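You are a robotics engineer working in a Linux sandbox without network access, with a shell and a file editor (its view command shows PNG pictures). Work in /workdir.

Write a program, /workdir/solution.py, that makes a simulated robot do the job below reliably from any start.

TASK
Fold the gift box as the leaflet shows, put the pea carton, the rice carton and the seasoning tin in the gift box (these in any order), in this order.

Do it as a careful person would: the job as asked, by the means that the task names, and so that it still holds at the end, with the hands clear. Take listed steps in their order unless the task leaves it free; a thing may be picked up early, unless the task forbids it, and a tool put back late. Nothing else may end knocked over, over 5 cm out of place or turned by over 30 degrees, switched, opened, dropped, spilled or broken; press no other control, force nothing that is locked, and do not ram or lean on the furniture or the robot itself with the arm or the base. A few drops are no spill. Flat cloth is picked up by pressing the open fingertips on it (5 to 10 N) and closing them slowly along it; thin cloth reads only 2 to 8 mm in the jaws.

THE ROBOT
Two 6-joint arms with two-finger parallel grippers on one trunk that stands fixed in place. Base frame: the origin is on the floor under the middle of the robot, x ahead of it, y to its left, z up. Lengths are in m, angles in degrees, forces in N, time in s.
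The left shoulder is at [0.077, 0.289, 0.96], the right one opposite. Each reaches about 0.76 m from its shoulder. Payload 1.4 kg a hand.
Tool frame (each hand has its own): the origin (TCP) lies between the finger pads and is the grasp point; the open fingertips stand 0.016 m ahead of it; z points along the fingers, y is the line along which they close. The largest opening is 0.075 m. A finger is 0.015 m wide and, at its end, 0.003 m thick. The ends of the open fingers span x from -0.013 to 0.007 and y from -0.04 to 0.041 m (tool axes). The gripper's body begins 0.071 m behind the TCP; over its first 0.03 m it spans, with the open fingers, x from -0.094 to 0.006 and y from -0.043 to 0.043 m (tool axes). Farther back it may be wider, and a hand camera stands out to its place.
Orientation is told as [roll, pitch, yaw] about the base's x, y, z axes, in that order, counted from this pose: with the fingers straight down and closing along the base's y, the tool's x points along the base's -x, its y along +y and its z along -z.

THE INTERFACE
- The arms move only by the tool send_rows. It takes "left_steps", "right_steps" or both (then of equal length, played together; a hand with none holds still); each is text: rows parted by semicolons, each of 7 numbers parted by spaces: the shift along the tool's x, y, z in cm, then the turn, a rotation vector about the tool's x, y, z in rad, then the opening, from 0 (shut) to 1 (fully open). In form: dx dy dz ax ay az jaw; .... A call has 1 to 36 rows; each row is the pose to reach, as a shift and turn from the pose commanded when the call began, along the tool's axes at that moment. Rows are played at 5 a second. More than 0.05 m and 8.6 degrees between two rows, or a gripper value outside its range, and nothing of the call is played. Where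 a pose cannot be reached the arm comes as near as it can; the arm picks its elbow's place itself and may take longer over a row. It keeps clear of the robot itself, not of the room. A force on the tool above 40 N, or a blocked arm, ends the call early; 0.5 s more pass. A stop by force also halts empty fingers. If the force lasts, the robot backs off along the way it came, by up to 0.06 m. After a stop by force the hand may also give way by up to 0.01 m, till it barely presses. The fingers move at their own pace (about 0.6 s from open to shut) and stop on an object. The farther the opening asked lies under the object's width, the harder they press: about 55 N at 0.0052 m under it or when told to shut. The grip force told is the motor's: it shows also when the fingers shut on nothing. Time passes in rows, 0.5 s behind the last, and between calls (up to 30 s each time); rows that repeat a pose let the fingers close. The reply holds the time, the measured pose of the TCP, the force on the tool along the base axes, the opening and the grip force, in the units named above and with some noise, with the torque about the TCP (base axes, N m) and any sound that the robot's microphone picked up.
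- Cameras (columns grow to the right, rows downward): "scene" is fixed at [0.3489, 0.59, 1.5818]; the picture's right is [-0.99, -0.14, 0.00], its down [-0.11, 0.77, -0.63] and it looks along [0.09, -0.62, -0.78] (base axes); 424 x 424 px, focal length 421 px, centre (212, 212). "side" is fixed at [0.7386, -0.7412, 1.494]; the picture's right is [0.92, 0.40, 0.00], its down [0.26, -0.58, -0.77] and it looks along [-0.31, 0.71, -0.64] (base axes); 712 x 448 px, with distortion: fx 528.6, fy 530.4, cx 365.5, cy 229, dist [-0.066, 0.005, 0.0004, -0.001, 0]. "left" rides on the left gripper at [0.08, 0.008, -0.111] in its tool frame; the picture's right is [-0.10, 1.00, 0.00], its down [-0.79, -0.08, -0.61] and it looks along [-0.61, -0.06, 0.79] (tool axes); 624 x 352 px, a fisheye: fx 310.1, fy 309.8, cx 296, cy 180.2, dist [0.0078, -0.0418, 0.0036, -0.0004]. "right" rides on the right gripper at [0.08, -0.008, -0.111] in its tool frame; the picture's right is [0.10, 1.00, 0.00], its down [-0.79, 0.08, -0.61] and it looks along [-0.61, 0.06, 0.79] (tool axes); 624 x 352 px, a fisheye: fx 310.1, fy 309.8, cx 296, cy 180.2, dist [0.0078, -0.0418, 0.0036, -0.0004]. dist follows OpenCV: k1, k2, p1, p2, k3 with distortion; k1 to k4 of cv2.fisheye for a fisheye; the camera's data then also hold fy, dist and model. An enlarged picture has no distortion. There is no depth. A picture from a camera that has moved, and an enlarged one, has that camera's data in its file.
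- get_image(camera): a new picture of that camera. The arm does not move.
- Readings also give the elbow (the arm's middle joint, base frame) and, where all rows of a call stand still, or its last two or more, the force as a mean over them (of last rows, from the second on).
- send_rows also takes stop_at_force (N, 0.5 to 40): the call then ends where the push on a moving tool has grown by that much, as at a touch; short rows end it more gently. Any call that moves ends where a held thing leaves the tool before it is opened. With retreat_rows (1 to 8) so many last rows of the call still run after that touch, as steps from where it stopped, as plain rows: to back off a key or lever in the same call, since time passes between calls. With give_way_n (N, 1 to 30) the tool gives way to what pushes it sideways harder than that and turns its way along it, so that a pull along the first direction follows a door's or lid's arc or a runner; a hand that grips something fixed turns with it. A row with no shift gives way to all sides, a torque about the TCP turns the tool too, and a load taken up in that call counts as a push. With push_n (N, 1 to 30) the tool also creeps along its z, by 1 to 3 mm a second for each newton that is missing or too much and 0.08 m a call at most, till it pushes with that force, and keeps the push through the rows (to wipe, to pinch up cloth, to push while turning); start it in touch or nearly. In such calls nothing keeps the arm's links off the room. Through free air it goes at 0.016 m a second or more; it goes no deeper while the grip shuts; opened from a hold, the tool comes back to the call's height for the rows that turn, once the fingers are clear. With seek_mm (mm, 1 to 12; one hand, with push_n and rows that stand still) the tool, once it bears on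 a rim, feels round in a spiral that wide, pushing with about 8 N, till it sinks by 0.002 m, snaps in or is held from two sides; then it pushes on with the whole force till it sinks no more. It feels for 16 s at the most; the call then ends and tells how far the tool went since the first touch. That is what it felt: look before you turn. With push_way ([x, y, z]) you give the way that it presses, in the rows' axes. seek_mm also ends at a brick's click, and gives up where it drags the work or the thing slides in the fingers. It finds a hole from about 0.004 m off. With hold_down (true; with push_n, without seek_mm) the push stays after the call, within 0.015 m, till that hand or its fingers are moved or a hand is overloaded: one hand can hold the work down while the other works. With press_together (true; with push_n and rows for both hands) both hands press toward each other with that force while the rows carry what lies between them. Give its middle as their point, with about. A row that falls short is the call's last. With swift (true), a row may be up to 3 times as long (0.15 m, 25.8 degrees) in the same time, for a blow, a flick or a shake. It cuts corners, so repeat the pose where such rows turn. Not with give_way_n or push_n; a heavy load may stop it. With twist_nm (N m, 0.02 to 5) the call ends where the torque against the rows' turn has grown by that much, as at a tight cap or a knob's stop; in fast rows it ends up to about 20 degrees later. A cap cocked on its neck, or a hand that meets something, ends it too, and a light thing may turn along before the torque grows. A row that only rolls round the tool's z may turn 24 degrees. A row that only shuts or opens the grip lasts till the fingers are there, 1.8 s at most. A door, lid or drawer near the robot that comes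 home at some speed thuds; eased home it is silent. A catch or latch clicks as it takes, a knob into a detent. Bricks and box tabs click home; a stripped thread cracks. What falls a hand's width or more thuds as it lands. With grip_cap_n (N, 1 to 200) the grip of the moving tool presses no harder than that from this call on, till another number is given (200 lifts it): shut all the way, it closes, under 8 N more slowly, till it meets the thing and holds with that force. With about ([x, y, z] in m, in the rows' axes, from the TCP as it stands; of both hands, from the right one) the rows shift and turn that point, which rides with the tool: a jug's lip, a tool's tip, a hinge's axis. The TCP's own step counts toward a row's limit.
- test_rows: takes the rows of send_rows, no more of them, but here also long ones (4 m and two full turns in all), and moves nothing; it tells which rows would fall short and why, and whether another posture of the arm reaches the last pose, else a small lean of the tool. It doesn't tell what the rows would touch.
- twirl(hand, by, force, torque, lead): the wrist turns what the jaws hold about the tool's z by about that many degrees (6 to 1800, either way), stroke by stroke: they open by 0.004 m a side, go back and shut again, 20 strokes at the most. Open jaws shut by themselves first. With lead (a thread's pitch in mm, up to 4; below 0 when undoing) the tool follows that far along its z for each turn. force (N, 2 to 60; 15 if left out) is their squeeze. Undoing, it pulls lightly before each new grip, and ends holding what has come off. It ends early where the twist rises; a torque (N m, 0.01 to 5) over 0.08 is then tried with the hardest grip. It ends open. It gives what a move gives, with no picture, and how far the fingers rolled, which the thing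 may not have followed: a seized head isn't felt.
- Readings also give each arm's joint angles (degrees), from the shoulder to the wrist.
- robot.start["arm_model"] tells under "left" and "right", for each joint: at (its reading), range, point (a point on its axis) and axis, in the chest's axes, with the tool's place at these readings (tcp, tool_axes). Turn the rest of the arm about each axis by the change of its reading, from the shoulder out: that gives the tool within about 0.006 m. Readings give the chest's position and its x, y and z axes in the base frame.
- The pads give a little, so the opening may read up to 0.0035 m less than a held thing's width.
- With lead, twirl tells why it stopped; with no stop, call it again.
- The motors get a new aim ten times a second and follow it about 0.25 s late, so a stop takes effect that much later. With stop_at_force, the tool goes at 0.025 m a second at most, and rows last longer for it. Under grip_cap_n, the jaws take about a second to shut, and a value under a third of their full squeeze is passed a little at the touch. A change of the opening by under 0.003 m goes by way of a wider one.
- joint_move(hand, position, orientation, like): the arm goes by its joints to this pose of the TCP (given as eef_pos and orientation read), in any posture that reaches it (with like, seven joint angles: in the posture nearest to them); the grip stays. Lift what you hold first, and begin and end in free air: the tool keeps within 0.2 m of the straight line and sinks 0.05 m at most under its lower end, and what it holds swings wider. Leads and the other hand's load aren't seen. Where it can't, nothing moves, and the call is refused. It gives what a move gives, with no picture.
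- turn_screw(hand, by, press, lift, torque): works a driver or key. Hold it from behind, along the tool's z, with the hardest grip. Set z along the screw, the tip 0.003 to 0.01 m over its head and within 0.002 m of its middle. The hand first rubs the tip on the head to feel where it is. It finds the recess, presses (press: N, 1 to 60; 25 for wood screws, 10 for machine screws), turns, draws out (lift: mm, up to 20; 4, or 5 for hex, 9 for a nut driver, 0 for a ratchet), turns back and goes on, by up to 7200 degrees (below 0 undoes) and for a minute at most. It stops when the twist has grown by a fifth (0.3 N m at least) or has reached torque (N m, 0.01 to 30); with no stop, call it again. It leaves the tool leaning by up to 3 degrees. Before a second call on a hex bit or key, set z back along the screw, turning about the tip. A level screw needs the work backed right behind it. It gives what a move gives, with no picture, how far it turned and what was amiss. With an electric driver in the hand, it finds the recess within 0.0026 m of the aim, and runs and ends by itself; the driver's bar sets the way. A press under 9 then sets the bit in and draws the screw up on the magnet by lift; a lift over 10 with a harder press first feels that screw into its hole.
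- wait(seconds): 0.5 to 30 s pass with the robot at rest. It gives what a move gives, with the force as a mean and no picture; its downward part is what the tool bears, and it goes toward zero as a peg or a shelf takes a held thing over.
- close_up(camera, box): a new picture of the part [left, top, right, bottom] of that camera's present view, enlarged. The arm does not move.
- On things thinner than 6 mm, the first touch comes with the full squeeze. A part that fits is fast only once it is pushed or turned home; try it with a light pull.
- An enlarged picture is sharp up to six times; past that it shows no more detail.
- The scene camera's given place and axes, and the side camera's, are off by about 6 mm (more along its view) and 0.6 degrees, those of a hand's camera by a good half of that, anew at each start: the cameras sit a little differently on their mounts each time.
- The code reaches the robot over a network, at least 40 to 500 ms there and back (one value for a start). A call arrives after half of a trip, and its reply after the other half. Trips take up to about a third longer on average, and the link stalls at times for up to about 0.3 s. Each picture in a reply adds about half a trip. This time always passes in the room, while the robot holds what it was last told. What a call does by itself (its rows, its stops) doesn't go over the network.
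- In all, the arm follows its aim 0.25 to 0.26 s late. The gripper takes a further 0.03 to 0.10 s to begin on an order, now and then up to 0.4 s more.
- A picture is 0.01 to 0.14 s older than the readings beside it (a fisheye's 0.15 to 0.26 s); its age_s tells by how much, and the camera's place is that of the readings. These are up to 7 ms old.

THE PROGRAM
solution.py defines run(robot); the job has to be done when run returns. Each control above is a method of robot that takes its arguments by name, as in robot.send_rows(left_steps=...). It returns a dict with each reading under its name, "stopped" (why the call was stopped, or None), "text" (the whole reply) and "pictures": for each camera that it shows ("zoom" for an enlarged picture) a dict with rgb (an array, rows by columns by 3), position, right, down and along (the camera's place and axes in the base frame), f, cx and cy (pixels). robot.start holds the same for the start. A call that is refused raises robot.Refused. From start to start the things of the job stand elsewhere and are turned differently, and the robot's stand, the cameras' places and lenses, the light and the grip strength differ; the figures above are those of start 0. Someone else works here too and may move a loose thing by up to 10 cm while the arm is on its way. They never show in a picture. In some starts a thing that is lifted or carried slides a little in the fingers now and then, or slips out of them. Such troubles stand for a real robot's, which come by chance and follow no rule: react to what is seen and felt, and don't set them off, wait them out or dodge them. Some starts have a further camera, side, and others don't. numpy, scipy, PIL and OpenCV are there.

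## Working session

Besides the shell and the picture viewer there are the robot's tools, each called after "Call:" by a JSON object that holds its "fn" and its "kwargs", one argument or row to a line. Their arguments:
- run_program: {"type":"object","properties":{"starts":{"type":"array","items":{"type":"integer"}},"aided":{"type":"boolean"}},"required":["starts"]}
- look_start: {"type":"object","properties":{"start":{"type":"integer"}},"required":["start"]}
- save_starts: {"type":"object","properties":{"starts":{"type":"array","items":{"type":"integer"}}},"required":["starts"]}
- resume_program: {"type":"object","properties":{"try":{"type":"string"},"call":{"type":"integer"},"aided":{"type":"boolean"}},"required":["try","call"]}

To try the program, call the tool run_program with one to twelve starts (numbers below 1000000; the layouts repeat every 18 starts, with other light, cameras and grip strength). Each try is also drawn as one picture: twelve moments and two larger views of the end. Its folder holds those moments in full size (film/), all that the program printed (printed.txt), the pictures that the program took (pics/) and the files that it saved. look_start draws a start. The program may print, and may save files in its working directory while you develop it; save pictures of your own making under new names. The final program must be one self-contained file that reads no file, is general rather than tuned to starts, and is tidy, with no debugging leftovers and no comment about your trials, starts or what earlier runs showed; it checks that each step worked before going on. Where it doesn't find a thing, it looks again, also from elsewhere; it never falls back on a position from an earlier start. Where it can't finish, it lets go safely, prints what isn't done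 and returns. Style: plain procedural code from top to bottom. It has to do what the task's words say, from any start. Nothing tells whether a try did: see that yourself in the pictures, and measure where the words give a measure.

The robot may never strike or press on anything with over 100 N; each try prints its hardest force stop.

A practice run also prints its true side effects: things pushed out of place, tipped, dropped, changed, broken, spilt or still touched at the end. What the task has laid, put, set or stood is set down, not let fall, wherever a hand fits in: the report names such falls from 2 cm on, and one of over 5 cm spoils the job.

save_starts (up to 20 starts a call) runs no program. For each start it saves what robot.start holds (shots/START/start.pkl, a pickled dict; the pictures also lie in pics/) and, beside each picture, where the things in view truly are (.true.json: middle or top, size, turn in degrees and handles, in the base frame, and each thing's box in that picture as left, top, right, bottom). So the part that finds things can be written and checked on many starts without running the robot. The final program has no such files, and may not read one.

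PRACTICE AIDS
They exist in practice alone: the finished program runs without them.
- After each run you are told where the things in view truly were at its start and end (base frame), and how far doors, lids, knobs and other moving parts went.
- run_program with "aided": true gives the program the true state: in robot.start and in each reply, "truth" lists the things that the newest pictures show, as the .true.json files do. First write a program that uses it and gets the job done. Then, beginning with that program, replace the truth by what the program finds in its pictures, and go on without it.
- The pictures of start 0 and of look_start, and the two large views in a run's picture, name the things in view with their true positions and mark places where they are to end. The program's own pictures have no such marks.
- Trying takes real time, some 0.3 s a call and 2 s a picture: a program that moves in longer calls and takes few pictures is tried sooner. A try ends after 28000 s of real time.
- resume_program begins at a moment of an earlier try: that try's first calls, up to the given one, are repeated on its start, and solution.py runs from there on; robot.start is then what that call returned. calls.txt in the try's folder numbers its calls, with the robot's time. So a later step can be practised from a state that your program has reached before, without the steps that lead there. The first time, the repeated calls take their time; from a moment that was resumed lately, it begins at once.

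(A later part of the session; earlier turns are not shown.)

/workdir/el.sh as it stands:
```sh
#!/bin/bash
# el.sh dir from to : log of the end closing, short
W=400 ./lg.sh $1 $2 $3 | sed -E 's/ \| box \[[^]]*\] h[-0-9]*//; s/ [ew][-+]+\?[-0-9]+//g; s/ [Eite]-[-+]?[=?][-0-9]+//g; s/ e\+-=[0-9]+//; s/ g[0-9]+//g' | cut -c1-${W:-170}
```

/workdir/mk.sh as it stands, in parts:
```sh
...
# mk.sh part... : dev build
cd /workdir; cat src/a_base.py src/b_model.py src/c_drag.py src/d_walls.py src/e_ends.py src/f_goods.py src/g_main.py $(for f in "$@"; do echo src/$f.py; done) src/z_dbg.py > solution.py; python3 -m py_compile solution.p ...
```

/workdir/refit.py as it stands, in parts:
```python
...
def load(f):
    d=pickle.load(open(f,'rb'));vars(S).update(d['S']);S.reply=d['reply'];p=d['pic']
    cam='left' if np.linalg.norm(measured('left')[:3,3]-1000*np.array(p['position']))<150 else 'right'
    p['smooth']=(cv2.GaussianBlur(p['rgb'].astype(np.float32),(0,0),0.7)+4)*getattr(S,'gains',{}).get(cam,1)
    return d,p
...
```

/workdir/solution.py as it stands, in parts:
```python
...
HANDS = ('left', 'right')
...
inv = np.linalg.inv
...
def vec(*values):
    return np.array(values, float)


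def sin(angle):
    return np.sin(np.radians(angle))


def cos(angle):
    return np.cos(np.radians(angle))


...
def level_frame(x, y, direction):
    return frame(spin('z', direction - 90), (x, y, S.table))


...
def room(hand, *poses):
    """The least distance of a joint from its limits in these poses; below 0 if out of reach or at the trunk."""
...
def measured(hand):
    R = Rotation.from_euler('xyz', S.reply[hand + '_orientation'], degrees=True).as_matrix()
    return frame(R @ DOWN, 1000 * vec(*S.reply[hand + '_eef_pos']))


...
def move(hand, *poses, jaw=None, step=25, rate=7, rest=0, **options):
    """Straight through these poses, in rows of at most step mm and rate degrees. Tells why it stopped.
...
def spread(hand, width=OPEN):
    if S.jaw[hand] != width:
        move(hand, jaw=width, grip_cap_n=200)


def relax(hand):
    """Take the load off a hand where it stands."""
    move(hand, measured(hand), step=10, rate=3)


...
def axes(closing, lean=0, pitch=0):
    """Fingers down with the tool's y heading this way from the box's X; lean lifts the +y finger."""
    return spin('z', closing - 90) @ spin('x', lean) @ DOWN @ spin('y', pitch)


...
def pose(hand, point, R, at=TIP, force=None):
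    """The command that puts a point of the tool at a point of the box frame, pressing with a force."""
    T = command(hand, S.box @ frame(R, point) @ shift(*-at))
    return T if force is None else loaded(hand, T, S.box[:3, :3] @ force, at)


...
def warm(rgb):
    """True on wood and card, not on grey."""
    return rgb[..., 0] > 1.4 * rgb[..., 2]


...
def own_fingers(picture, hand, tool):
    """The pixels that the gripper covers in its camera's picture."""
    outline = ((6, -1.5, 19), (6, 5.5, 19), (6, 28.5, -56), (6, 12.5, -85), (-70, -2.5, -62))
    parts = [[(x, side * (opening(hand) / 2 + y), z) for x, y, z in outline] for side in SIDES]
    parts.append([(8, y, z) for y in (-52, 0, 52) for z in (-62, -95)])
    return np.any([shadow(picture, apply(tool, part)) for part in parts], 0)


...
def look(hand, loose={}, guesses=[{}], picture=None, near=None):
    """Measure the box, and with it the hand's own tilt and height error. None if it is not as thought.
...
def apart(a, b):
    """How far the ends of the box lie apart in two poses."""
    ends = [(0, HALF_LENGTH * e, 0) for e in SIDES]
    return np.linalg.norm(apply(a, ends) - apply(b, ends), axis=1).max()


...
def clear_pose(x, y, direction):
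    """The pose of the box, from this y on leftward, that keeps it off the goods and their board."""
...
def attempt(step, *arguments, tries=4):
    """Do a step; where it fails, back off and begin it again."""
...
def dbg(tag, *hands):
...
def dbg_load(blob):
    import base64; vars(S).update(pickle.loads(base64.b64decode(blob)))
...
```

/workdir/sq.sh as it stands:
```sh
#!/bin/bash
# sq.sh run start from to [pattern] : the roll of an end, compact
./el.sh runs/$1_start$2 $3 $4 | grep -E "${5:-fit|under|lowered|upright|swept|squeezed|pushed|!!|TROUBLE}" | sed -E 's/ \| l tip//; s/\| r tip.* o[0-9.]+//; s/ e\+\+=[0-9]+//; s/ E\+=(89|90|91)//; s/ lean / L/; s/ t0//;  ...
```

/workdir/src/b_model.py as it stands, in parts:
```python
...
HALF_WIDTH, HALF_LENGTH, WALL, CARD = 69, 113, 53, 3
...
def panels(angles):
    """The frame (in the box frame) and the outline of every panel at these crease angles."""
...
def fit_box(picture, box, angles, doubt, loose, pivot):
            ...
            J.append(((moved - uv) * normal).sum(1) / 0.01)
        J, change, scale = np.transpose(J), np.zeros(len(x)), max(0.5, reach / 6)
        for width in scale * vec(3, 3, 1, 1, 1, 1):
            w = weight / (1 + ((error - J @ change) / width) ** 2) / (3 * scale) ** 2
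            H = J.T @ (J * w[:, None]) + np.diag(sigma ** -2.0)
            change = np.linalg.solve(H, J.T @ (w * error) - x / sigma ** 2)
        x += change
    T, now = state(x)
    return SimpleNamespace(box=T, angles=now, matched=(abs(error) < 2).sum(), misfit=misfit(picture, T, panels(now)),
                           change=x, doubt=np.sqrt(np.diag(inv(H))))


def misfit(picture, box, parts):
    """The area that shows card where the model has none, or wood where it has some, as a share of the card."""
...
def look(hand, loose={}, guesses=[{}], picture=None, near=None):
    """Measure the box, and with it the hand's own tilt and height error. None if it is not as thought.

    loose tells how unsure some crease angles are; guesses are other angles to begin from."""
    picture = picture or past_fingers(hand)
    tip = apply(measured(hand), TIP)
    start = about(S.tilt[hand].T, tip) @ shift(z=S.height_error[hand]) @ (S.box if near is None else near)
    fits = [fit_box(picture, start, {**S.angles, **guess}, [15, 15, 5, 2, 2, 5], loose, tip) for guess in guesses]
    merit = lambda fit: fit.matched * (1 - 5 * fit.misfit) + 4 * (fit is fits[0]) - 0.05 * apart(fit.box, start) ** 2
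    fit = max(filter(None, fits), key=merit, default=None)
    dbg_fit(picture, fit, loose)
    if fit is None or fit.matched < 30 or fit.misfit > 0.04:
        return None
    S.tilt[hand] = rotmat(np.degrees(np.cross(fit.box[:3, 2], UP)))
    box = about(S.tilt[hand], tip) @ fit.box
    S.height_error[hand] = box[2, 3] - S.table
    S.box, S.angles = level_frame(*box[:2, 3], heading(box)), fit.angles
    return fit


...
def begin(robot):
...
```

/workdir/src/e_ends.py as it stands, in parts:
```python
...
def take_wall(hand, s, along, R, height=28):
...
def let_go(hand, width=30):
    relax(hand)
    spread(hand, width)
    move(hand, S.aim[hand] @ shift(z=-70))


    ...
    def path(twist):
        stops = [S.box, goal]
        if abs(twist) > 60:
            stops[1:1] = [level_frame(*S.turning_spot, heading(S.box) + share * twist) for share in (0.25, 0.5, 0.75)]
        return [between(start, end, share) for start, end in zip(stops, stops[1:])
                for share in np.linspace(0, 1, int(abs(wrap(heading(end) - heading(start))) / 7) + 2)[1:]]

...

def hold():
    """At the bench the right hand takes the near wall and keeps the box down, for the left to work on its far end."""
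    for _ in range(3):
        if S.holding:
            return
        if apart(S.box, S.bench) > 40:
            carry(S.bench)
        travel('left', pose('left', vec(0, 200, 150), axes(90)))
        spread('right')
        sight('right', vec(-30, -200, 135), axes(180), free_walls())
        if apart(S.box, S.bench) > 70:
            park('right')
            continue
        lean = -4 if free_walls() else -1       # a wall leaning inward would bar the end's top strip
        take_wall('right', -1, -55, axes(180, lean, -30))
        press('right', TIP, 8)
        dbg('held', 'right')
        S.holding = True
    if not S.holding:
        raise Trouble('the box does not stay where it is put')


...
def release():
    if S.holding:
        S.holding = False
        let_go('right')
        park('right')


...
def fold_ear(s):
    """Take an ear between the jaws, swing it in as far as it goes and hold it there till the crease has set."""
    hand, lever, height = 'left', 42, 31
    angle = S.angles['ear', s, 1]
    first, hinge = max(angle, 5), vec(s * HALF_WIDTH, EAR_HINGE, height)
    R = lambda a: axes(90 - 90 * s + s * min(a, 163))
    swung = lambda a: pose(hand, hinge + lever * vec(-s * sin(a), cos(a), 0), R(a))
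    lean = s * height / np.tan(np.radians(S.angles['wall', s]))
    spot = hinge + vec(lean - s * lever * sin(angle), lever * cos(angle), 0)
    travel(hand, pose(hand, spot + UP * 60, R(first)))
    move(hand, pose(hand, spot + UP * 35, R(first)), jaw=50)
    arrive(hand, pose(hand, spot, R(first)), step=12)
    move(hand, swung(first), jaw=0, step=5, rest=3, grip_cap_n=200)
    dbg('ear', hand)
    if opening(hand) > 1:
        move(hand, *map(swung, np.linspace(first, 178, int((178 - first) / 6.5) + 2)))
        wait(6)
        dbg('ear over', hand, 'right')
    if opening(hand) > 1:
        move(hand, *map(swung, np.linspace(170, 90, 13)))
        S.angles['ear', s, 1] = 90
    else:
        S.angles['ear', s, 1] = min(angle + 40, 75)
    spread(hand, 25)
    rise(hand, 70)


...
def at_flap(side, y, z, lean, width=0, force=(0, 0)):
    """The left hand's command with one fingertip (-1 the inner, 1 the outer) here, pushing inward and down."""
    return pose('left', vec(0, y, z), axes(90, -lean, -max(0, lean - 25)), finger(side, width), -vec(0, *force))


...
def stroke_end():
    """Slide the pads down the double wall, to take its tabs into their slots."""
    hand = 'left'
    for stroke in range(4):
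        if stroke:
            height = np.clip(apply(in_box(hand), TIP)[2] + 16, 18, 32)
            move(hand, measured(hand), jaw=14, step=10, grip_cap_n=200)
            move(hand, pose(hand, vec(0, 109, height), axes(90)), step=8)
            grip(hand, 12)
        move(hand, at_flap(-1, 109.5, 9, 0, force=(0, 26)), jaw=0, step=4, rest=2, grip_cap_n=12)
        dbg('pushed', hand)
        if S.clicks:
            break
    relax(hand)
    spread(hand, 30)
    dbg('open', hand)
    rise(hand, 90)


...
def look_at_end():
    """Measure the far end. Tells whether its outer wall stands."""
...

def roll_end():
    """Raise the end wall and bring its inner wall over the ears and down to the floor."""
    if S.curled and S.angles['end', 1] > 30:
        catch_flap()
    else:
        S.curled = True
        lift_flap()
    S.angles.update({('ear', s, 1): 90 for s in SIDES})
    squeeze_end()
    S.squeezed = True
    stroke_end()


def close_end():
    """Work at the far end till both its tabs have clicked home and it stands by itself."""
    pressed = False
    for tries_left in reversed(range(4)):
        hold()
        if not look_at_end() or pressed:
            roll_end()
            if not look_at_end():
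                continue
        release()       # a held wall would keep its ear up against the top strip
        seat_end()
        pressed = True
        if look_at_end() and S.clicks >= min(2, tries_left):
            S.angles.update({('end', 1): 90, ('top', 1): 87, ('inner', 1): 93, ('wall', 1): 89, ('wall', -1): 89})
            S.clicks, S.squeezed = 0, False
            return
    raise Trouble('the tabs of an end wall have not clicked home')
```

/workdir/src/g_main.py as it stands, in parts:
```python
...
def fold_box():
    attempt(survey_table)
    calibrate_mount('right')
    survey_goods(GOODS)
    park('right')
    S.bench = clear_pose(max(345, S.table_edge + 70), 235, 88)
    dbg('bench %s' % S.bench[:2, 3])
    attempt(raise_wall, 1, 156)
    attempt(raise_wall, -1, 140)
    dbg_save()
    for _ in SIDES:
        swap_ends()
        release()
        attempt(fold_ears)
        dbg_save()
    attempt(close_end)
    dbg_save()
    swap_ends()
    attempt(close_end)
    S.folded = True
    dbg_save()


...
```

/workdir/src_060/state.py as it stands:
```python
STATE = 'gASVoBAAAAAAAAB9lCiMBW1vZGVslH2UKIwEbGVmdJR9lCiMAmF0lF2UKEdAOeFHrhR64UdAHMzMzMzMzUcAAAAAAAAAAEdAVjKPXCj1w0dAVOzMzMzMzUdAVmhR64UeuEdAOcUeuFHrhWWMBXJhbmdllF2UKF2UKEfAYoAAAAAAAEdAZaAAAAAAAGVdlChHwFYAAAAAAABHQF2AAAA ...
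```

View /workdir/v.png

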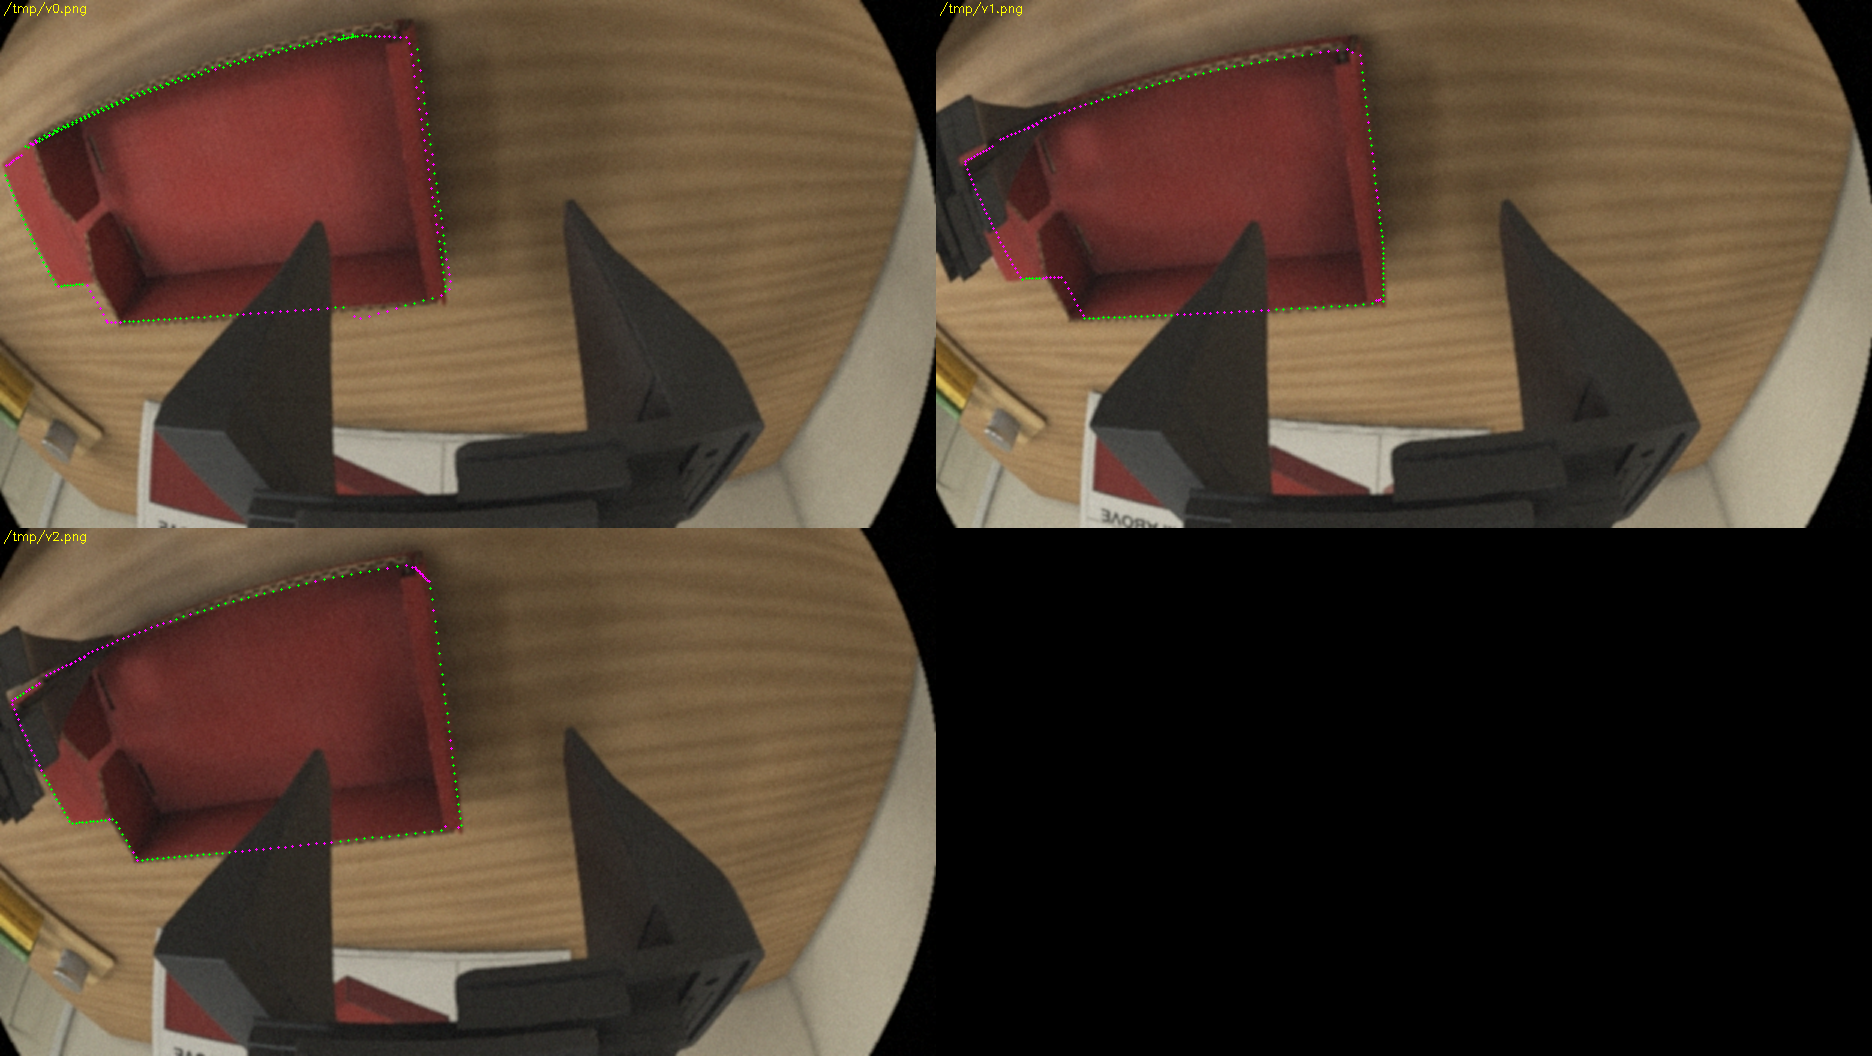

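```bash
cd /workdir && cat reg.py; cp solution.py /tmp/old_solution.py; python3 - <<'E'
p='src/b_model.py'; s=open(p).read()
s=s.replace('''    return SimpleNamespace(box=T, angles=now, matched=(abs(error) < 2).sum(), misfit=misfit(picture, T, panels(now)),
                           change=x, doubt=np.sqrt(np.diag(inv(H))))
''','''    matched = uv[abs(error) < 2]
    traced = len(np.unique(matched // 7, axis=0))       # edges that show on top of each other count once
    return SimpleNamespace(box=T, angles=now, matched=len(matched), traced=traced, misfit=misfit(picture, T, panels(now)),
                           change=x, doubt=np.sqrt(np.diag(inv(H))))
''')
s=s.replace("merit = lambda fit: fit.matched * (1","merit = lambda fit: fit.traced * (1")
open(p,'w').write(s)

p='src/e_ends.py'; s=open(p).read()
s=s.replace('''    swung = lambda a: pose(hand, hinge + lever * vec(-s * sin(a), cos(a), 0), R(a))
''','''    swung = lambda a, force=None: pose(hand, hinge + lever * vec(-s * sin(a), cos(a), 0), R(a), force=force)
''')
s=s.replace('''        move(hand, *map(swung, np.linspace(170, 90, 13)))
''','''        move(hand, *map(swung, np.linspace(170, 90, 13)))
        move(hand, swung(90, vec(-5 * s, 0, -2)), step=6, rest=2)       # the ear draws its wall upright again
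        dbg('drawn', hand)
        relax(hand)
''')
s=s.replace('''            move(hand, measured(hand), jaw=14, step=10, grip_cap_n=200)
''','''            relax(hand)
            spread(hand, 14)
''')
s=s.replace('''def roll_end():''','''def straighten_wall():
    """Draw the far long wall upright: leaning outward, it lifts its ear into the way of the top strip."""
    hand = 'left'
    take_wall(hand, 1, 30, axes(0))
    move(hand, pose(hand, vec(HALF_WIDTH, 30, 28), axes(0, -3), force=vec(-3, 0, -4)), step=5, rest=4)
    dbg('straight', hand)
    let_go(hand)


def roll_end():''')
s=s.replace('''            if not look_at_end():
                continue
''','''            if not look_at_end():
                straighten_wall()
                continue
''')
open(p,'w').write(s)
E
cat > src/x8.py <<'E'


def run(robot):
    begin(robot); dbg_load(STATE)
    attempt(close_end, tries=1)
    dbg('END', 'left')
E
./st.sh runs/063_start48/state037.pkl; ./mk.sh state x8; python3 - <<'E'
import sys; sys.path.insert(0,'/workdir')
import os; os.chdir('/tmp')
import solution as s
print(s.axes(0,-3).round(2), s.axes(180,-4).round(2))
E
```

```text
# reg.py: refit saved pictures with old (/tmp/old_solution.py) and new code
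import sys,glob,pickle,warnings,os,importlib.util; warnings.simplefilter('ignore'); os.chdir('/tmp')
import numpy as np,cv2; from multiprocessing import Pool
def mod(n,f):
    s=importlib.util.spec_from_file_location(n,f); m=importlib.util.module_from_spec(s); s.loader.exec_module(m); return m
M=[mod('o','/tmp/old_solution.py'),mod('n','/workdir/solution.py')]
def one(f):
    d=pickle.load(open(f,'rb')); out=[]
    if d['fit'] is None: return f,None
    for m in M:
        S=m.S; vars(S).update(d['S']); S.reply=d['reply']; p=dict(d['pic'])
        h='left' if np.linalg.norm(m.measured('left')[:3,3]-1000*np.array(p['position']))<150 else 'right'
        if m.opening(h)<70: return f,None
        p['smooth']=(cv2.GaussianBlur(p['rgb'].astype(np.float32),(0,0),0.7)+4)*S.gains.get(h,1)
        if hasattr(m,'own_fingers'): p['smooth'][m.own_fingers(p,h,m.measured(h))&~m.warm(p['smooth'])]=np.nan
        tip=m.apply(m.measured(h),m.TIP); start=m.about(S.tilt[h].T,tip)@m.shift(z=S.height_error[h])@S.box
        if m.apart(start,d['fit'].box)>40: return f,None
        ang={**S.angles,**{k:d['truth'][k][0] for k in d['loose'] if k in d['truth'] and d['truth'][k][1]}}
        t=m.fit_box(p,start,ang,[15,15,5,2,2,5],d['loose'],tip)
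        out.append((0,1,99,0) if t is None else (t.matched,t.misfit,max([abs(t.angles[k]-d['truth'][k][0]) for k in d['loose'] if k in d['truth'] and d['truth'][k][1] and k[0]=='wall']+[0]),m.apart(t.box,d['fit'].box)))
    return f,out
if __name__=='__main__':
    fs=sorted(sum([glob.glob('/workdir/runs/%s/fit*.pkl'%a) for a in sys.argv[1:]],[]))
    R=[(f,o) for f,o in Pool(2).map(one,fs,4) if o]; A=np.array([o for f,o in R])
    for k in (0,1): print(len(A),'matched mean %.0f min %.0f <45: %d  misfit>.04: %d  wall err mean %.2f >6: %d'%(A[:,k,0].mean(),A[:,k,0].min(),(A[:,k,0]<45).sum(),(A[:,k,1]>.04).sum(),A[:,k,2].mean(),(A[:,k,2]>6).sum()))
    for f,o in R:
        if o[1][0]<45 or o[1][1]>.04 or o[1][2]>6 or o[1][3]>9: print(f[14:-4],*['%d/%.3f/%.0f/%.0f'%tuple(x) for x in o])
[[-0.   1.  -0.1]
 [ 1.   0.  -0. ]
 [ 0.  -0.1 -1. ]] [[-0.  -1.   0.1]
 [-1.   0.  -0. ]
 [ 0.  -0.1 -1. ]]
```

```bash
cd /workdir && sed -i 's/axes(0, -3), force=vec(-3, 0, -4)/axes(0, 3), force=vec(-3, 0, -4)/' src/e_ends.py && ./mk.sh state x8 && cat > regl.py <<'E'
# regl.py: replay the choice between guesses, old and new code
import sys,glob,pickle,warnings,os,importlib.util,copy; warnings.simplefilter('ignore'); os.chdir('/tmp')
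import numpy as np,cv2; from multiprocessing import Pool
def mod(n,f):
    s=importlib.util.spec_from_file_location(n,f); m=importlib.util.module_from_spec(s); s.loader.exec_module(m); m.dbg_fit=lambda *a:None; return m
M=[mod('o','/tmp/old_solution.py'),mod('n','/workdir/solution.py')]
def one(f):
    d=pickle.load(open(f,'rb')); out=[]; L=d['loose']
    if d['fit'] is None or not L or not d['truth']: return f,None
    for m in M:
        S=m.S; vars(S).update(copy.deepcopy(d['S'])); S.reply=d['reply']; p=dict(d['pic']); h='left'
        if np.linalg.norm(m.measured('left')[:3,3]-1000*np.array(p['position']))>150: return f,None
        p['smooth']=(cv2.GaussianBlur(p['rgb'].astype(np.float32),(0,0),0.7)+4)*S.gains.get(h,1)
        p['smooth'][m.own_fingers(p,h,m.measured(h))&~m.warm(p['smooth'])]=np.nan
        if ('end',1) in L:
            folds=[(k,1) for k in ('end','top','inner')]; key=[('end',1)]
            G=[dict(zip(folds,s)) for s in [(90,87,93)]*S.squeezed+[(0,0,0),(0,60,5),(45,15,5),(51,52,2),(50,45,55)]]
        elif any(k[0]=='ear' for k in L):
            key=[('ear',s,1) for s in (1,-1)]; G=[{}]+[{e:a} for e in key for a in (75,0) if abs(a-S.angles[e])>30]
        elif 8 in L.values():
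            key=[k for k in L if L[k]==8]; a=S.angles[key[0]]; G=[{key[0]:v} for v in ([a,55,25] if a>60 else [20,5,35])]
        else: return f,None
        t=m.look(h,L,G,p)
        out.append((0,99) if t is None else (t.matched,max([abs(t.angles[k]-d['truth'][k][0]) for k in key if k in d['truth'] and d['truth'][k][1]]+[0])))
    return f,(key[0][0],out)
if __name__=='__main__':
    fs=sorted(sum([glob.glob('/workdir/runs/%s/fit*.pkl'%a) for a in sys.argv[1:]],[]))
    R=[(f,o) for f,o in Pool(2).map(one,fs,4) if o]
    for kind in ('wall','ear','end'):
        A=np.array([o[1] for f,o in R if o[0]==kind]); print(kind,len(A),'err>10:',(A[:,:,1]>10).sum(0),'mean',np.minimum(A[:,:,1],20).mean(0).round(2))
    for f,o in R:
        if max(o[1][0][1],o[1][1][1])>10: print(f[14:-4],o[0],*['%d/%.0f'%x for x in o[1]])
E
time python3 regl.py '059_*' '060_*' '063_*'
```

```text
wall 168 err>10: [5 5] mean [2.3 2.4]
ear 84 err>10: [2 2] mean [1.4 1.4]
end 155 err>10: [1 0] mean [1.4 1.4]
059_start41/fit015 wall 120/10 120/10
059_start43/fit014 wall 118/10 118/10
059_start48/fit024 wall 120/13 120/13
060_start43/fit014 wall 118/11 118/11
060_start53/fit030 ear 103/11 103/11
063_start48/fit017 wall 119/13 119/13
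063_start48/fit035 ear 80/12 80/12
063_start50/fit038 end 196/33 150/7
real	8m4.336s
user	15m20.056s
sys	0m2.842s
```

Call:
{"fn": "resume_program", "kwargs": {
  "try": "063_start48",
  "call": 266,
  "aided": true
}}

```text
start 48: the program crashed; ended at 811 s after 192 calls; force stops 0; side effects: none; picture: runs/064_start48/film.png
truly, at the start (base frame, m): gift box middle [0.493, 0.263, 0.741], turned -70.0 degrees; pea carton middle [0.513, -0.199, 0.772], turned -61.0 degrees; gift box inside top [0.497, 0.265, 0.743], turned -70.0 degrees; rice carton middle [0.44, -0.24, 0.772], turned -61.0 degrees; seasoning tin middle [0.42, -0.118, 0.772], turned -151.0 degrees; gift box front wall middle [0.403, 0.231, 0.741], turned to 0.0 degrees (shut 90.0, open 0.0); gift box right front ear middle [0.451, 0.099, 0.741], turned to 0.0 degrees (shut 90.0, open 0.0); gift box right outer wall middle [0.54, 0.131, 0.741], turned to 0.0 degrees (shut 90.0, open 0.0); gift box left front ear middle [0.357, 0.364, 0.741], turned to 0.0 degrees (shut 90.0, open 0.0); gift box right wall top middle [0.55, 0.103, 0.741], turned to 0.0 degrees (shut 90.0, open 0.0); gift box right inner wall middle [0.56, 0.076, 0.741], turned to 0.0 degrees (shut 90.0, open 0.0); gift box left outer wall middle [0.446, 0.395, 0.741], turned to 0.0 degrees (shut 90.0, open 0.0); gift box left wall top middle [0.436, 0.423, 0.741], turned to 0.0 degrees (shut 90.0, open 0.0); maple board middle [0.453, -0.178, 0.745], turned -151.0 degrees; gift box back wall middle [0.583, 0.295, 0.741], turned to 0.0 degrees (shut 90.0, open 0.0); gift box right back ear middle [0.629, 0.163, 0.741], turned to 0.0 degrees (shut 90.0, open 0.0)
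truly, at the end (base frame, m): gift box middle [0.32, 0.237, 0.741], turned 88.0 degrees; pea carton middle [0.513, -0.199, 0.772], turned -61.0 degrees; gift box inside top [0.316, 0.237, 0.743], turned 88.0 degrees; rice carton middle [0.44, -0.24, 0.772], turned -61.0 degrees; seasoning tin middle [0.42, -0.118, 0.772], turned -151.0 degrees; gift box right inner wall middle [0.325, 0.359, 0.799], turned to 72.8 degrees (shut 90.0, open 0.0); gift box right wall top middle [0.326, 0.383, 0.786], turned to 35.8 degrees (shut 90.0, open 0.0); gift box right outer wall middle [0.326, 0.367, 0.762], turned to 51.2 degrees (shut 90.0, open 0.0); gift box right back ear middle [0.283, 0.35, 0.771], turned to 87.7 degrees (shut 90.0, open 0.0); gift box right front ear middle [0.364, 0.348, 0.768], turned to 85.2 degrees (shut 90.0, open 0.0); maple board middle [0.453, -0.178, 0.745], turned -151.0 degrees; gift box front wall middle [0.391, 0.234, 0.768], turned to 87.3 degrees (shut 90.0, open 0.0); gift box back wall middle [0.248, 0.24, 0.768], turned to 82.1 degrees (shut 90.0, open 0.0); gift box left back ear middle [0.274, 0.128, 0.771], turned to 88.7 degrees (shut 90.0, open 0.0); gift box left front ear middle [0.356, 0.123, 0.768], turned to 85.8 degrees (shut 90.0, open 0.0); gift box left inner wall middle [0.313, 0.038, 0.743], turned to 0.9 degrees (shut 90.0, open 0.0)
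truly, parts that move: gift box front wall turns from 90 (shut) to 0 (open) degrees: 0 at the start, -0.1 to 147.6 on the way, 87.3 at the end; gift box right front ear turns from 90 (shut) to 0 (open) degrees: 0 at the start, -26.6 to 131.8 on the way, 85.2 at the end; gift box right outer wall turns from 90 (shut) to 0 (open) degrees: 0 at the start, -0.1 to 91 on the way, 51.2 at the end; gift box left front ear turns from 90 (shut) to 0 (open) degrees: 0 at the start, -26.6 to 149.3 on the way, 85.8 at the end; gift box right wall top turns from 90 (shut) to 0 (open) degrees: 0 at the start, 0 to 64.8 on the way, 35.8 at the end; gift box right inner wall turns from 90 (shut) to 0 (open) degrees: 0 at the start, 0 to 123.9 on the way, 72.8 at the end; gift box left outer wall turns from 90 (shut) to 0 (open) degrees: 0 at the start, -1.7 to 5.2 on the way, 0 at the end; gift box left wall top turns from 90 (shut) to 0 (open) degrees: 0 at the start, -0.2 to 2.4 on the way, 0.9 at the end
Traceback (most recent call last):
  File "solution.py", line 1491, in run
    attempt(close_end, tries=1)
    ~~~~~~~^^^^^^^^^^^^^^^^^^^^
  File "solution.py", line 1423, in attempt
    return step(*arguments)
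  File "solution.py", line 1156, in close_end
    raise Trouble('the tabs of an end wall have not clicked home')
<run_path>.Trouble: the tabs of an end wall have not clicked home
```

```bash
cd /workdir; ./sq.sh 064 48 460 700 "fit|upright|swept|squeezed|pushed|straight|take|TROUBLE" | cut -c1-120 | head -60
```

```text
 468 fit1 115/0 E+ 1~2(0) t+ -1~4(0) i+ -1~4(-0)
 486 upright [-4 109 48] L-12 F [2 6 2] o0 t5 t 2 w-=92
 490 swept [-0 135 78] L-25 F [1 2 -1] o60 t6 i 5 t 6 w-=92
 493 swept [2 104 47] L-28 F [1 3 5] o60 t6 i 42 t 38 w-=92 w 74
 496 swept [5 100 36] L-4 F [-0 5 12] o32 i 94 t 19 w-=86 w 76
 498 swept [5 105 32] F [-0 -0 16] o28 i 104 t 21 w-=86 w 77
 499 squeezed [5 107 31] F [-1 2 15] o22 i 113 t 21 w-=86 w 78
 501 swept [4 102 20] F [1 -0 8] o27 i 111 t 32 w-=86 w 80
 503 squeezed [4 107 18] F [-1 1 8] o15 i 118 t 45 w-=86 w 82
 504 swept [1 103 9] F [-1 -0 2] o25 i 118 t 36 w-=87 w 83
 506 squeezed [1 109 9] F [-1 1 2] o8 i 123 t 56 w-=87 w 83
 509 pushed [2 111 -0] F [-1 -1 16] o9 i 120 t 60 w-=87 w 83
 519 pushed [2 113 4] F [0 -0 21] o8 t2 i 119 t 60 w-=90 w 84
 528 pushed [4 114 -6] F [1 1 14] o9 t3 i 119 t 60 w-=90 w 84
 537 pushed [3 114 4] F [-1 0 21] o8 t3 i 120 t 60 w-=90 w 84
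 545 fit2 127/0 E+ 50~2(52) t+ 52~3(34) i+ 60~4(71)
 554 take [72 30 26] F [-0 1 -0] o2 t6 E 51 i 71 t 34 w-=92 w 87
 557 straight [68 30 23] L2 F [3 1 1] o2 t5 E 51 i 71 t 34 w-=91 w 91
 566 fit3 145/0 E+ 47~2(51) t+ 46~3(34) i+ 58~3(71)
 576 upright [-5 86 57] L-33 F [0 8 0] o60 t6 i 71 t 34 w-=92 w 86
 578 swept [-5 90 50] L-29 F [-2 1 1] o59 t6 i 71 t 34 w-=92 w 86
 581 swept [-1 102 24] L-3 F [1 4 2] o30 t6 i 101 t 46 w-=92 w 86
 583 swept [-0 106 12] F [-0 0 1] o26 t6 i 112 t 47 w-=92 w 86
 585 squeezed [-0 113 12] L2 F [-1 2 -0] o8 t6 i 124 t 55 w-=92 w 86
 588 pushed [1 112 1] F [0 -1 19] o9 i 118 t 61 w-=87 w 86
 597 pushed [2 112 -1] F [-1 0 15] o9 i 118 t 61 w-=87 w 86
 606 pushed [2 112 -1] F [0 0 15] o9 i 119 t 61 w-=87 w 86
 615 pushed [1 112 9] F [-1 -0 24] o8 t3 i 120 t 60 w-=91 w 86
 624 fit4 125/0 E+ 49~2(52) t+ 50~3(34) i+ 59~4(72)
 633 take [76 30 27] F [-0 1 0] o2 t6 E 51 i 72 t 34 w-=92 w 91
 636 straight [69 30 25] L2 F [5 2 2] o2 t6 E 51 i 72 t 34 w-=92 w 92
 645 fit5 161/0 E+ 48~2(51) t+ 47~3(34) i+ 59~3(72)
 655 upright [-6 85 57] L-33 F [-1 6 0] o60 t6 i 72 t 35 w-=92 w 86
 657 swept [-5 90 52] L-29 F [-0 2 1] o59 t6 i 72 t 35 w-=92 w 86
 660 swept [-1 102 24] L-3 F [0 3 4] o30 t6 i 101 t 46 w-=92 w 86
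 662 swept [-0 107 12] F [1 1 0] o26 t6 i 113 t 47 w-=92 w 86
 664 squeezed [-0 114 12] L2 F [1 4 -0] o8 t6 i 124 t 55 w-=92 w 86
 667 pushed [-0 111 3] F [0 -0 19] o9 t4 i 119 t 60 w-=91 w 86
 676 pushed [-1 111 11] F [-1 1 27] o8 t4 i 120 t 60 w-=92 w 86
 686 pushed [-0 111 3] F [0 1 18] o9 t4 i 119 t 60 w-=90 w 86
 694 pushed [-1 112 11] F [-1 -1 26] o8 t4 i 120 t 60 w-=92 w 86
```

```bash
cd /workdir && for d in runs/056_* runs/059_* runs/060_* runs/063_*; do echo -n "${d#runs/} $(grep -o 'edge [0-9]* leaflet [0-9]*' $d/log.txt | head -1) | "; grep " held | r" $d/log.txt | sed -E 's/.*box \[([0-9]+), ([0-9]+), ([0-9]+)\] h(-?[0-9]+) t([0-9]+).*/\1 h\4 t\5;/' | tr '\n' ' '; echo; done
```

```text
056_start25 edge 285 leaflet 720 | 364 h89 t0; 358 h88 t0; 368 h88 t3; 
056_start32 edge 145 leaflet 635 | 362 h89 t0; 364 h90 t0; 370 h89 t4; 
056_start34 edge 140 leaflet 560 | 346 h92 t0; 350 h92 t0; 346 h92 t0; 
056_start36 edge 180 leaflet 630 | 366 h86 t0; 354 h87 t0; 362 h87 t3; 
056_start37 edge 135 leaflet 540 | 355 h90 t0; 348 h90 t0; 350 h90 t0; 
056_start38 edge 190 leaflet 640 | 346 h87 t0; 343 h87 t0; 349 h88 t0; 
056_start39 edge 235 leaflet 665 | 346 h93 t0; 353 h94 t0; 343 h93 t0; 
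056_start40 edge 135 leaflet 580 | 361 h88 t0; 351 h87 t0; 354 h88 t3; 
059_start41 edge 285 leaflet 680 | 369 h88 t0; 358 h88 t0; 365 h87 t3; 
059_start42 edge 190 leaflet 665 | 342 h87 t0; 344 h88 t0; 352 h87 t1; 
059_start43 edge 280 leaflet 720 | 360 h88 t0; 352 h88 t0; 362 h88 t1; 
059_start44 edge 185 leaflet 680 | 346 h87 t0; 333 h88 t0; 348 h88 t0; 
059_start45 edge 190 leaflet 605 | 
059_start46 edge 290 leaflet 715 | 364 h94 t0; 372 h95 t0; 361 h94 t0; 
059_start47 edge 235 leaflet 710 | 359 h89 t0; 351 h89 t0; 365 h89 t4; 
059_start48 edge 280 leaflet 720 | 358 h88 t0; 340 h86 t2; 337 h86 t0; 
060_start43 edge 280 leaflet 720 | 359 h88 t0; 355 h88 t0; 359 h88 t1; 
060_start45 edge 190 leaflet 605 | 342 h91 t0; 348 h90 t0; 342 h90 t1; 
060_start49 edge 230 leaflet 630 | 346 h86 t0; 330 h89 t0; 338 h89 t1; 
060_start50 edge 145 leaflet 640 | 356 h88 t0; 353 h88 t0; 373 h89 t3; 
060_start51 edge 235 leaflet 695 | 360 h93 t0; 344 h91 t0; 349 h90 t3; 
060_start52 edge 140 leaflet 555 | 345 h92 t0; 354 h91 t0; 345 h91 t0; 
060_start53 edge 200 leaflet 645 | 358 h93 t0; 353 h94 t0; 359 h93 t2; 
060_start54 edge 175 leaflet 625 | 362 h86 t0; 347 h87 t0; 344 h87 t1; 
063_start46 edge 290 leaflet 715 | 362 h94 t0; 372 h95 t0; 360 h93 t0; 
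063_start48 edge 280 leaflet 720 | 359 h88 t0; 336 h86 t6; 329 h85 t5; 336 h87 t4; 337 h85 t5; 
063_start50 edge 145 leaflet 640 | 359 h89 t0; 352 h88 t0; 363 h86 t1; 368 h83 t0; 369 h89 t3; 
063_start54 edge 175 leaflet 625 | 362 h86 t0; 346 h88 t0; 348 h86 t3; 
063_start55 edge 135 leaflet 535 | 355 h90 t0; 353 h90 t0; 344 h90 t0; 
063_start56 edge 190 leaflet 635 | 342 h87 t0; 335 h87 t0; 350 h87 t0; 
```

View /workdir/runs/064_start48/film.png

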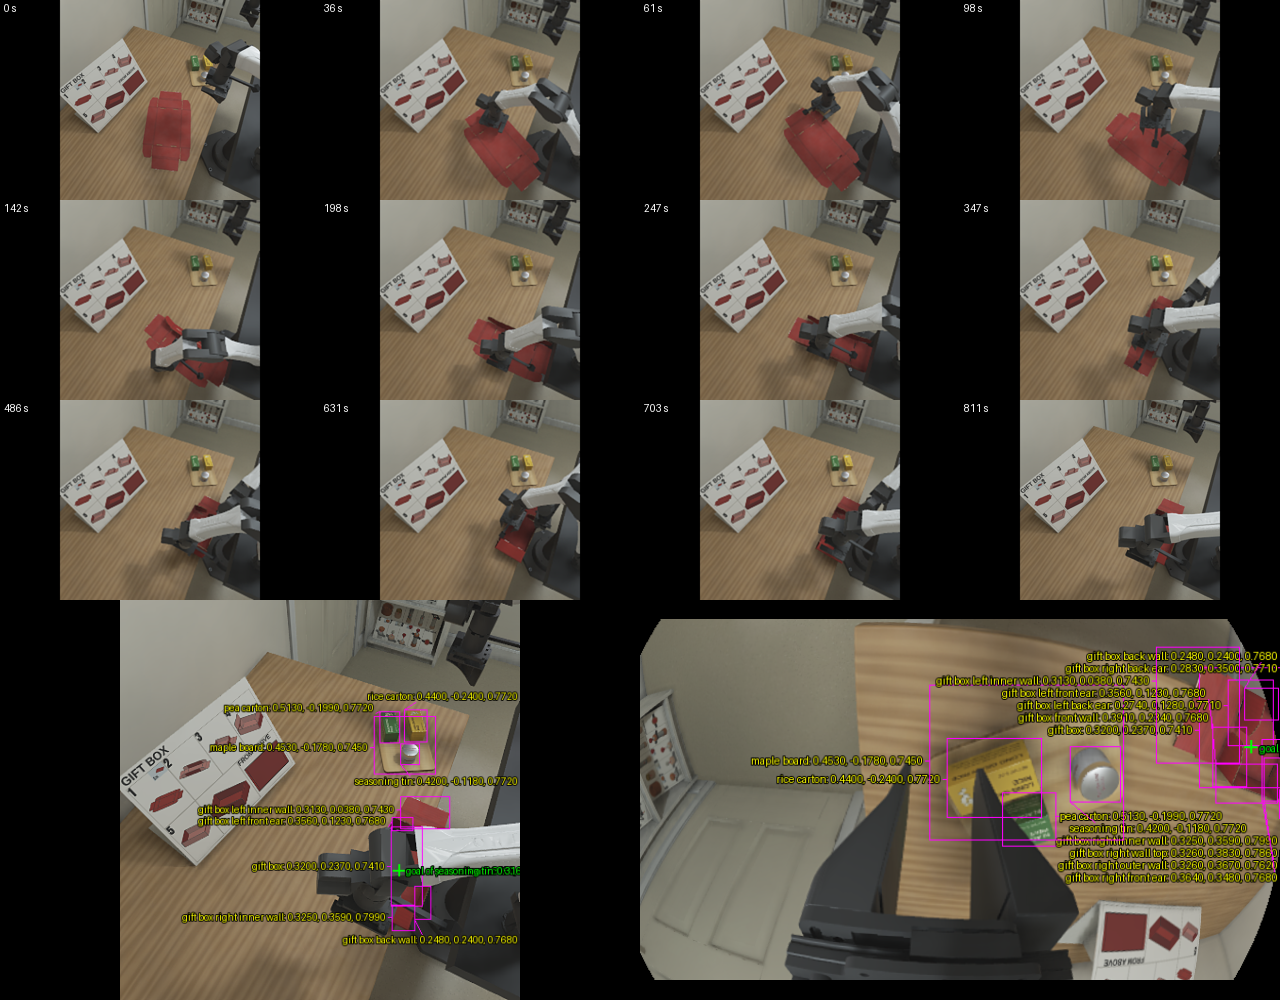

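```bash
cd /workdir && python3 - <<'E'
p='src/e_ends.py'; s=open(p).read()
s=s.replace('''def hold():
    """At the bench the right hand takes the near wall and keeps the box down, for the left to work on its far end."""
    for _ in range(3):
        if S.holding:
            return
        if apart(S.box, S.bench) > 40:
''','''def overhangs():
    """Whether pressing on the near wall would tip the box over the table's edge."""
    return S.box[0, 3] - HALF_WIDTH < S.table_edge + 12


def hold():
    """At the bench the right hand takes the near wall and keeps the box down, for the left to work on its far end."""
    for tries_left in reversed(range(3)):
        if S.holding:
            return
        if apart(S.box, S.bench) > 40 or overhangs():
''')
s=s.replace("        if apart(S.box, S.bench) > 70:\n","        if apart(S.box, S.bench) > 70 or (overhangs() and tries_left):\n")
open(p,'w').write(s)
p='src/g_main.py'; s=open(p).read()
s=s.replace("S.table_edge + 70), 235, 88)","S.table_edge + 105), 235, 88)")
open(p,'w').write(s)
E
cat > src/x8.py <<'E'


def run(robot):
    begin(robot); dbg_load(STATE)
    S.bench = clear_pose(max(345, S.table_edge + 105), 235, 88)
    release()
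    try:
        attempt(close_end, tries=1)
    except Trouble as t: print(t)
    dbg('END', 'left')
E
./mk.sh state x8; cd /tmp && python3 - <<'E'
import sys,pickle; sys.path.insert(0,'/workdir')
from solution import *
d=pickle.load(open('/workdir/runs/063_start48/fit038.pkl','rb')); vars(S).update(d['S']); S.reply=d['reply']
S.tilt=dict.fromkeys(HANDS,np.eye(3)); S.height_error=dict.fromkeys(HANDS,0.)
for x in (345,370,395,415):
  for y in (235,290):
    S.box=level_frame(x,y,88); h='left'
    P=dict(under0=at_flap(-1,255,60,42),under=at_flap(-1,200,24,42),top=at_flap(-1,111,93,25,60),down=at_flap(-1,72,62,30,60),sq=at_flap(-1,91,8,0,26),look=pose(h,vec(-30,125,130),axes(90)),lookear=pose(h,vec(0,165,120),axes(0)),
      e0=pose(h,vec(69,152,91),axes(5)),e1=pose(h,vec(68,68,31),axes(163)),e2=pose(h,vec(-69,152,91),axes(175)),e3=pose(h,vec(-68,68,31),axes(17)),seat=pose(h,vec(0,108,90),axes(0)),park=pose(h,vec(0,200,150),axes(90)),st=pose(h,vec(69,30,98),axes(0)),c=pose(h,vec(69,0,28),axes(0)))
    print(x,y,' '.join('%s %.0f'%(k,room(h,T)) for k,T in P.items()),'| R %.0f %.0f'%(room('right',pose('right',vec(-30,-200,135),axes(180))),room('right',pose('right',vec(-69,-55,28),axes(180,-4,-30)))))
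E
```

```text
345 235 under0 16 under 33 top 30 down 44 sq 57 look 33 lookear 15 e0 25 e1 48 e2 44 e3 33 seat 26 park 25 st 36 c 44 | R 16 32
345 290 under0 1 under 21 top 23 down 36 sq 56 look 32 lookear 5 e0 16 e1 47 e2 43 e3 32 seat 15 park 23 st 30 c 35 | R 1 32
370 235 under0 14 under 32 top 27 down 42 sq 54 look 32 lookear 16 e0 25 e1 45 e2 43 e3 39 seat 26 park 23 st 34 c 42 | R 13 57
370 290 under0 -2 under 19 top 21 down 34 sq 53 look 31 lookear 7 e0 17 e1 44 e2 42 e3 38 seat 16 park 21 st 30 c 35 | R -99 54
395 235 under0 12 under 31 top 25 down 40 sq 51 look 30 lookear 17 e0 25 e1 41 e2 42 e3 45 seat 26 park 21 st 31 c 41 | R 9 65
395 290 under0 -9 under 17 top 17 down 32 sq 50 look 29 lookear 8 e0 18 e1 40 e2 40 e3 39 seat 17 park 17 st 30 c 34 | R -99 47
415 235 under0 10 under 29 top 22 down 37 sq 48 look 28 lookear 17 e0 26 e1 38 e2 41 e3 50 seat 26 park 18 st 28 c 39 | R 4 62
415 290 under0 -10 under 15 top 14 down 29 sq 46 look 27 lookear 9 e0 19 e1 36 e2 39 e3 40 seat 17 park 14 st 29 c 34 | R -99 39
```

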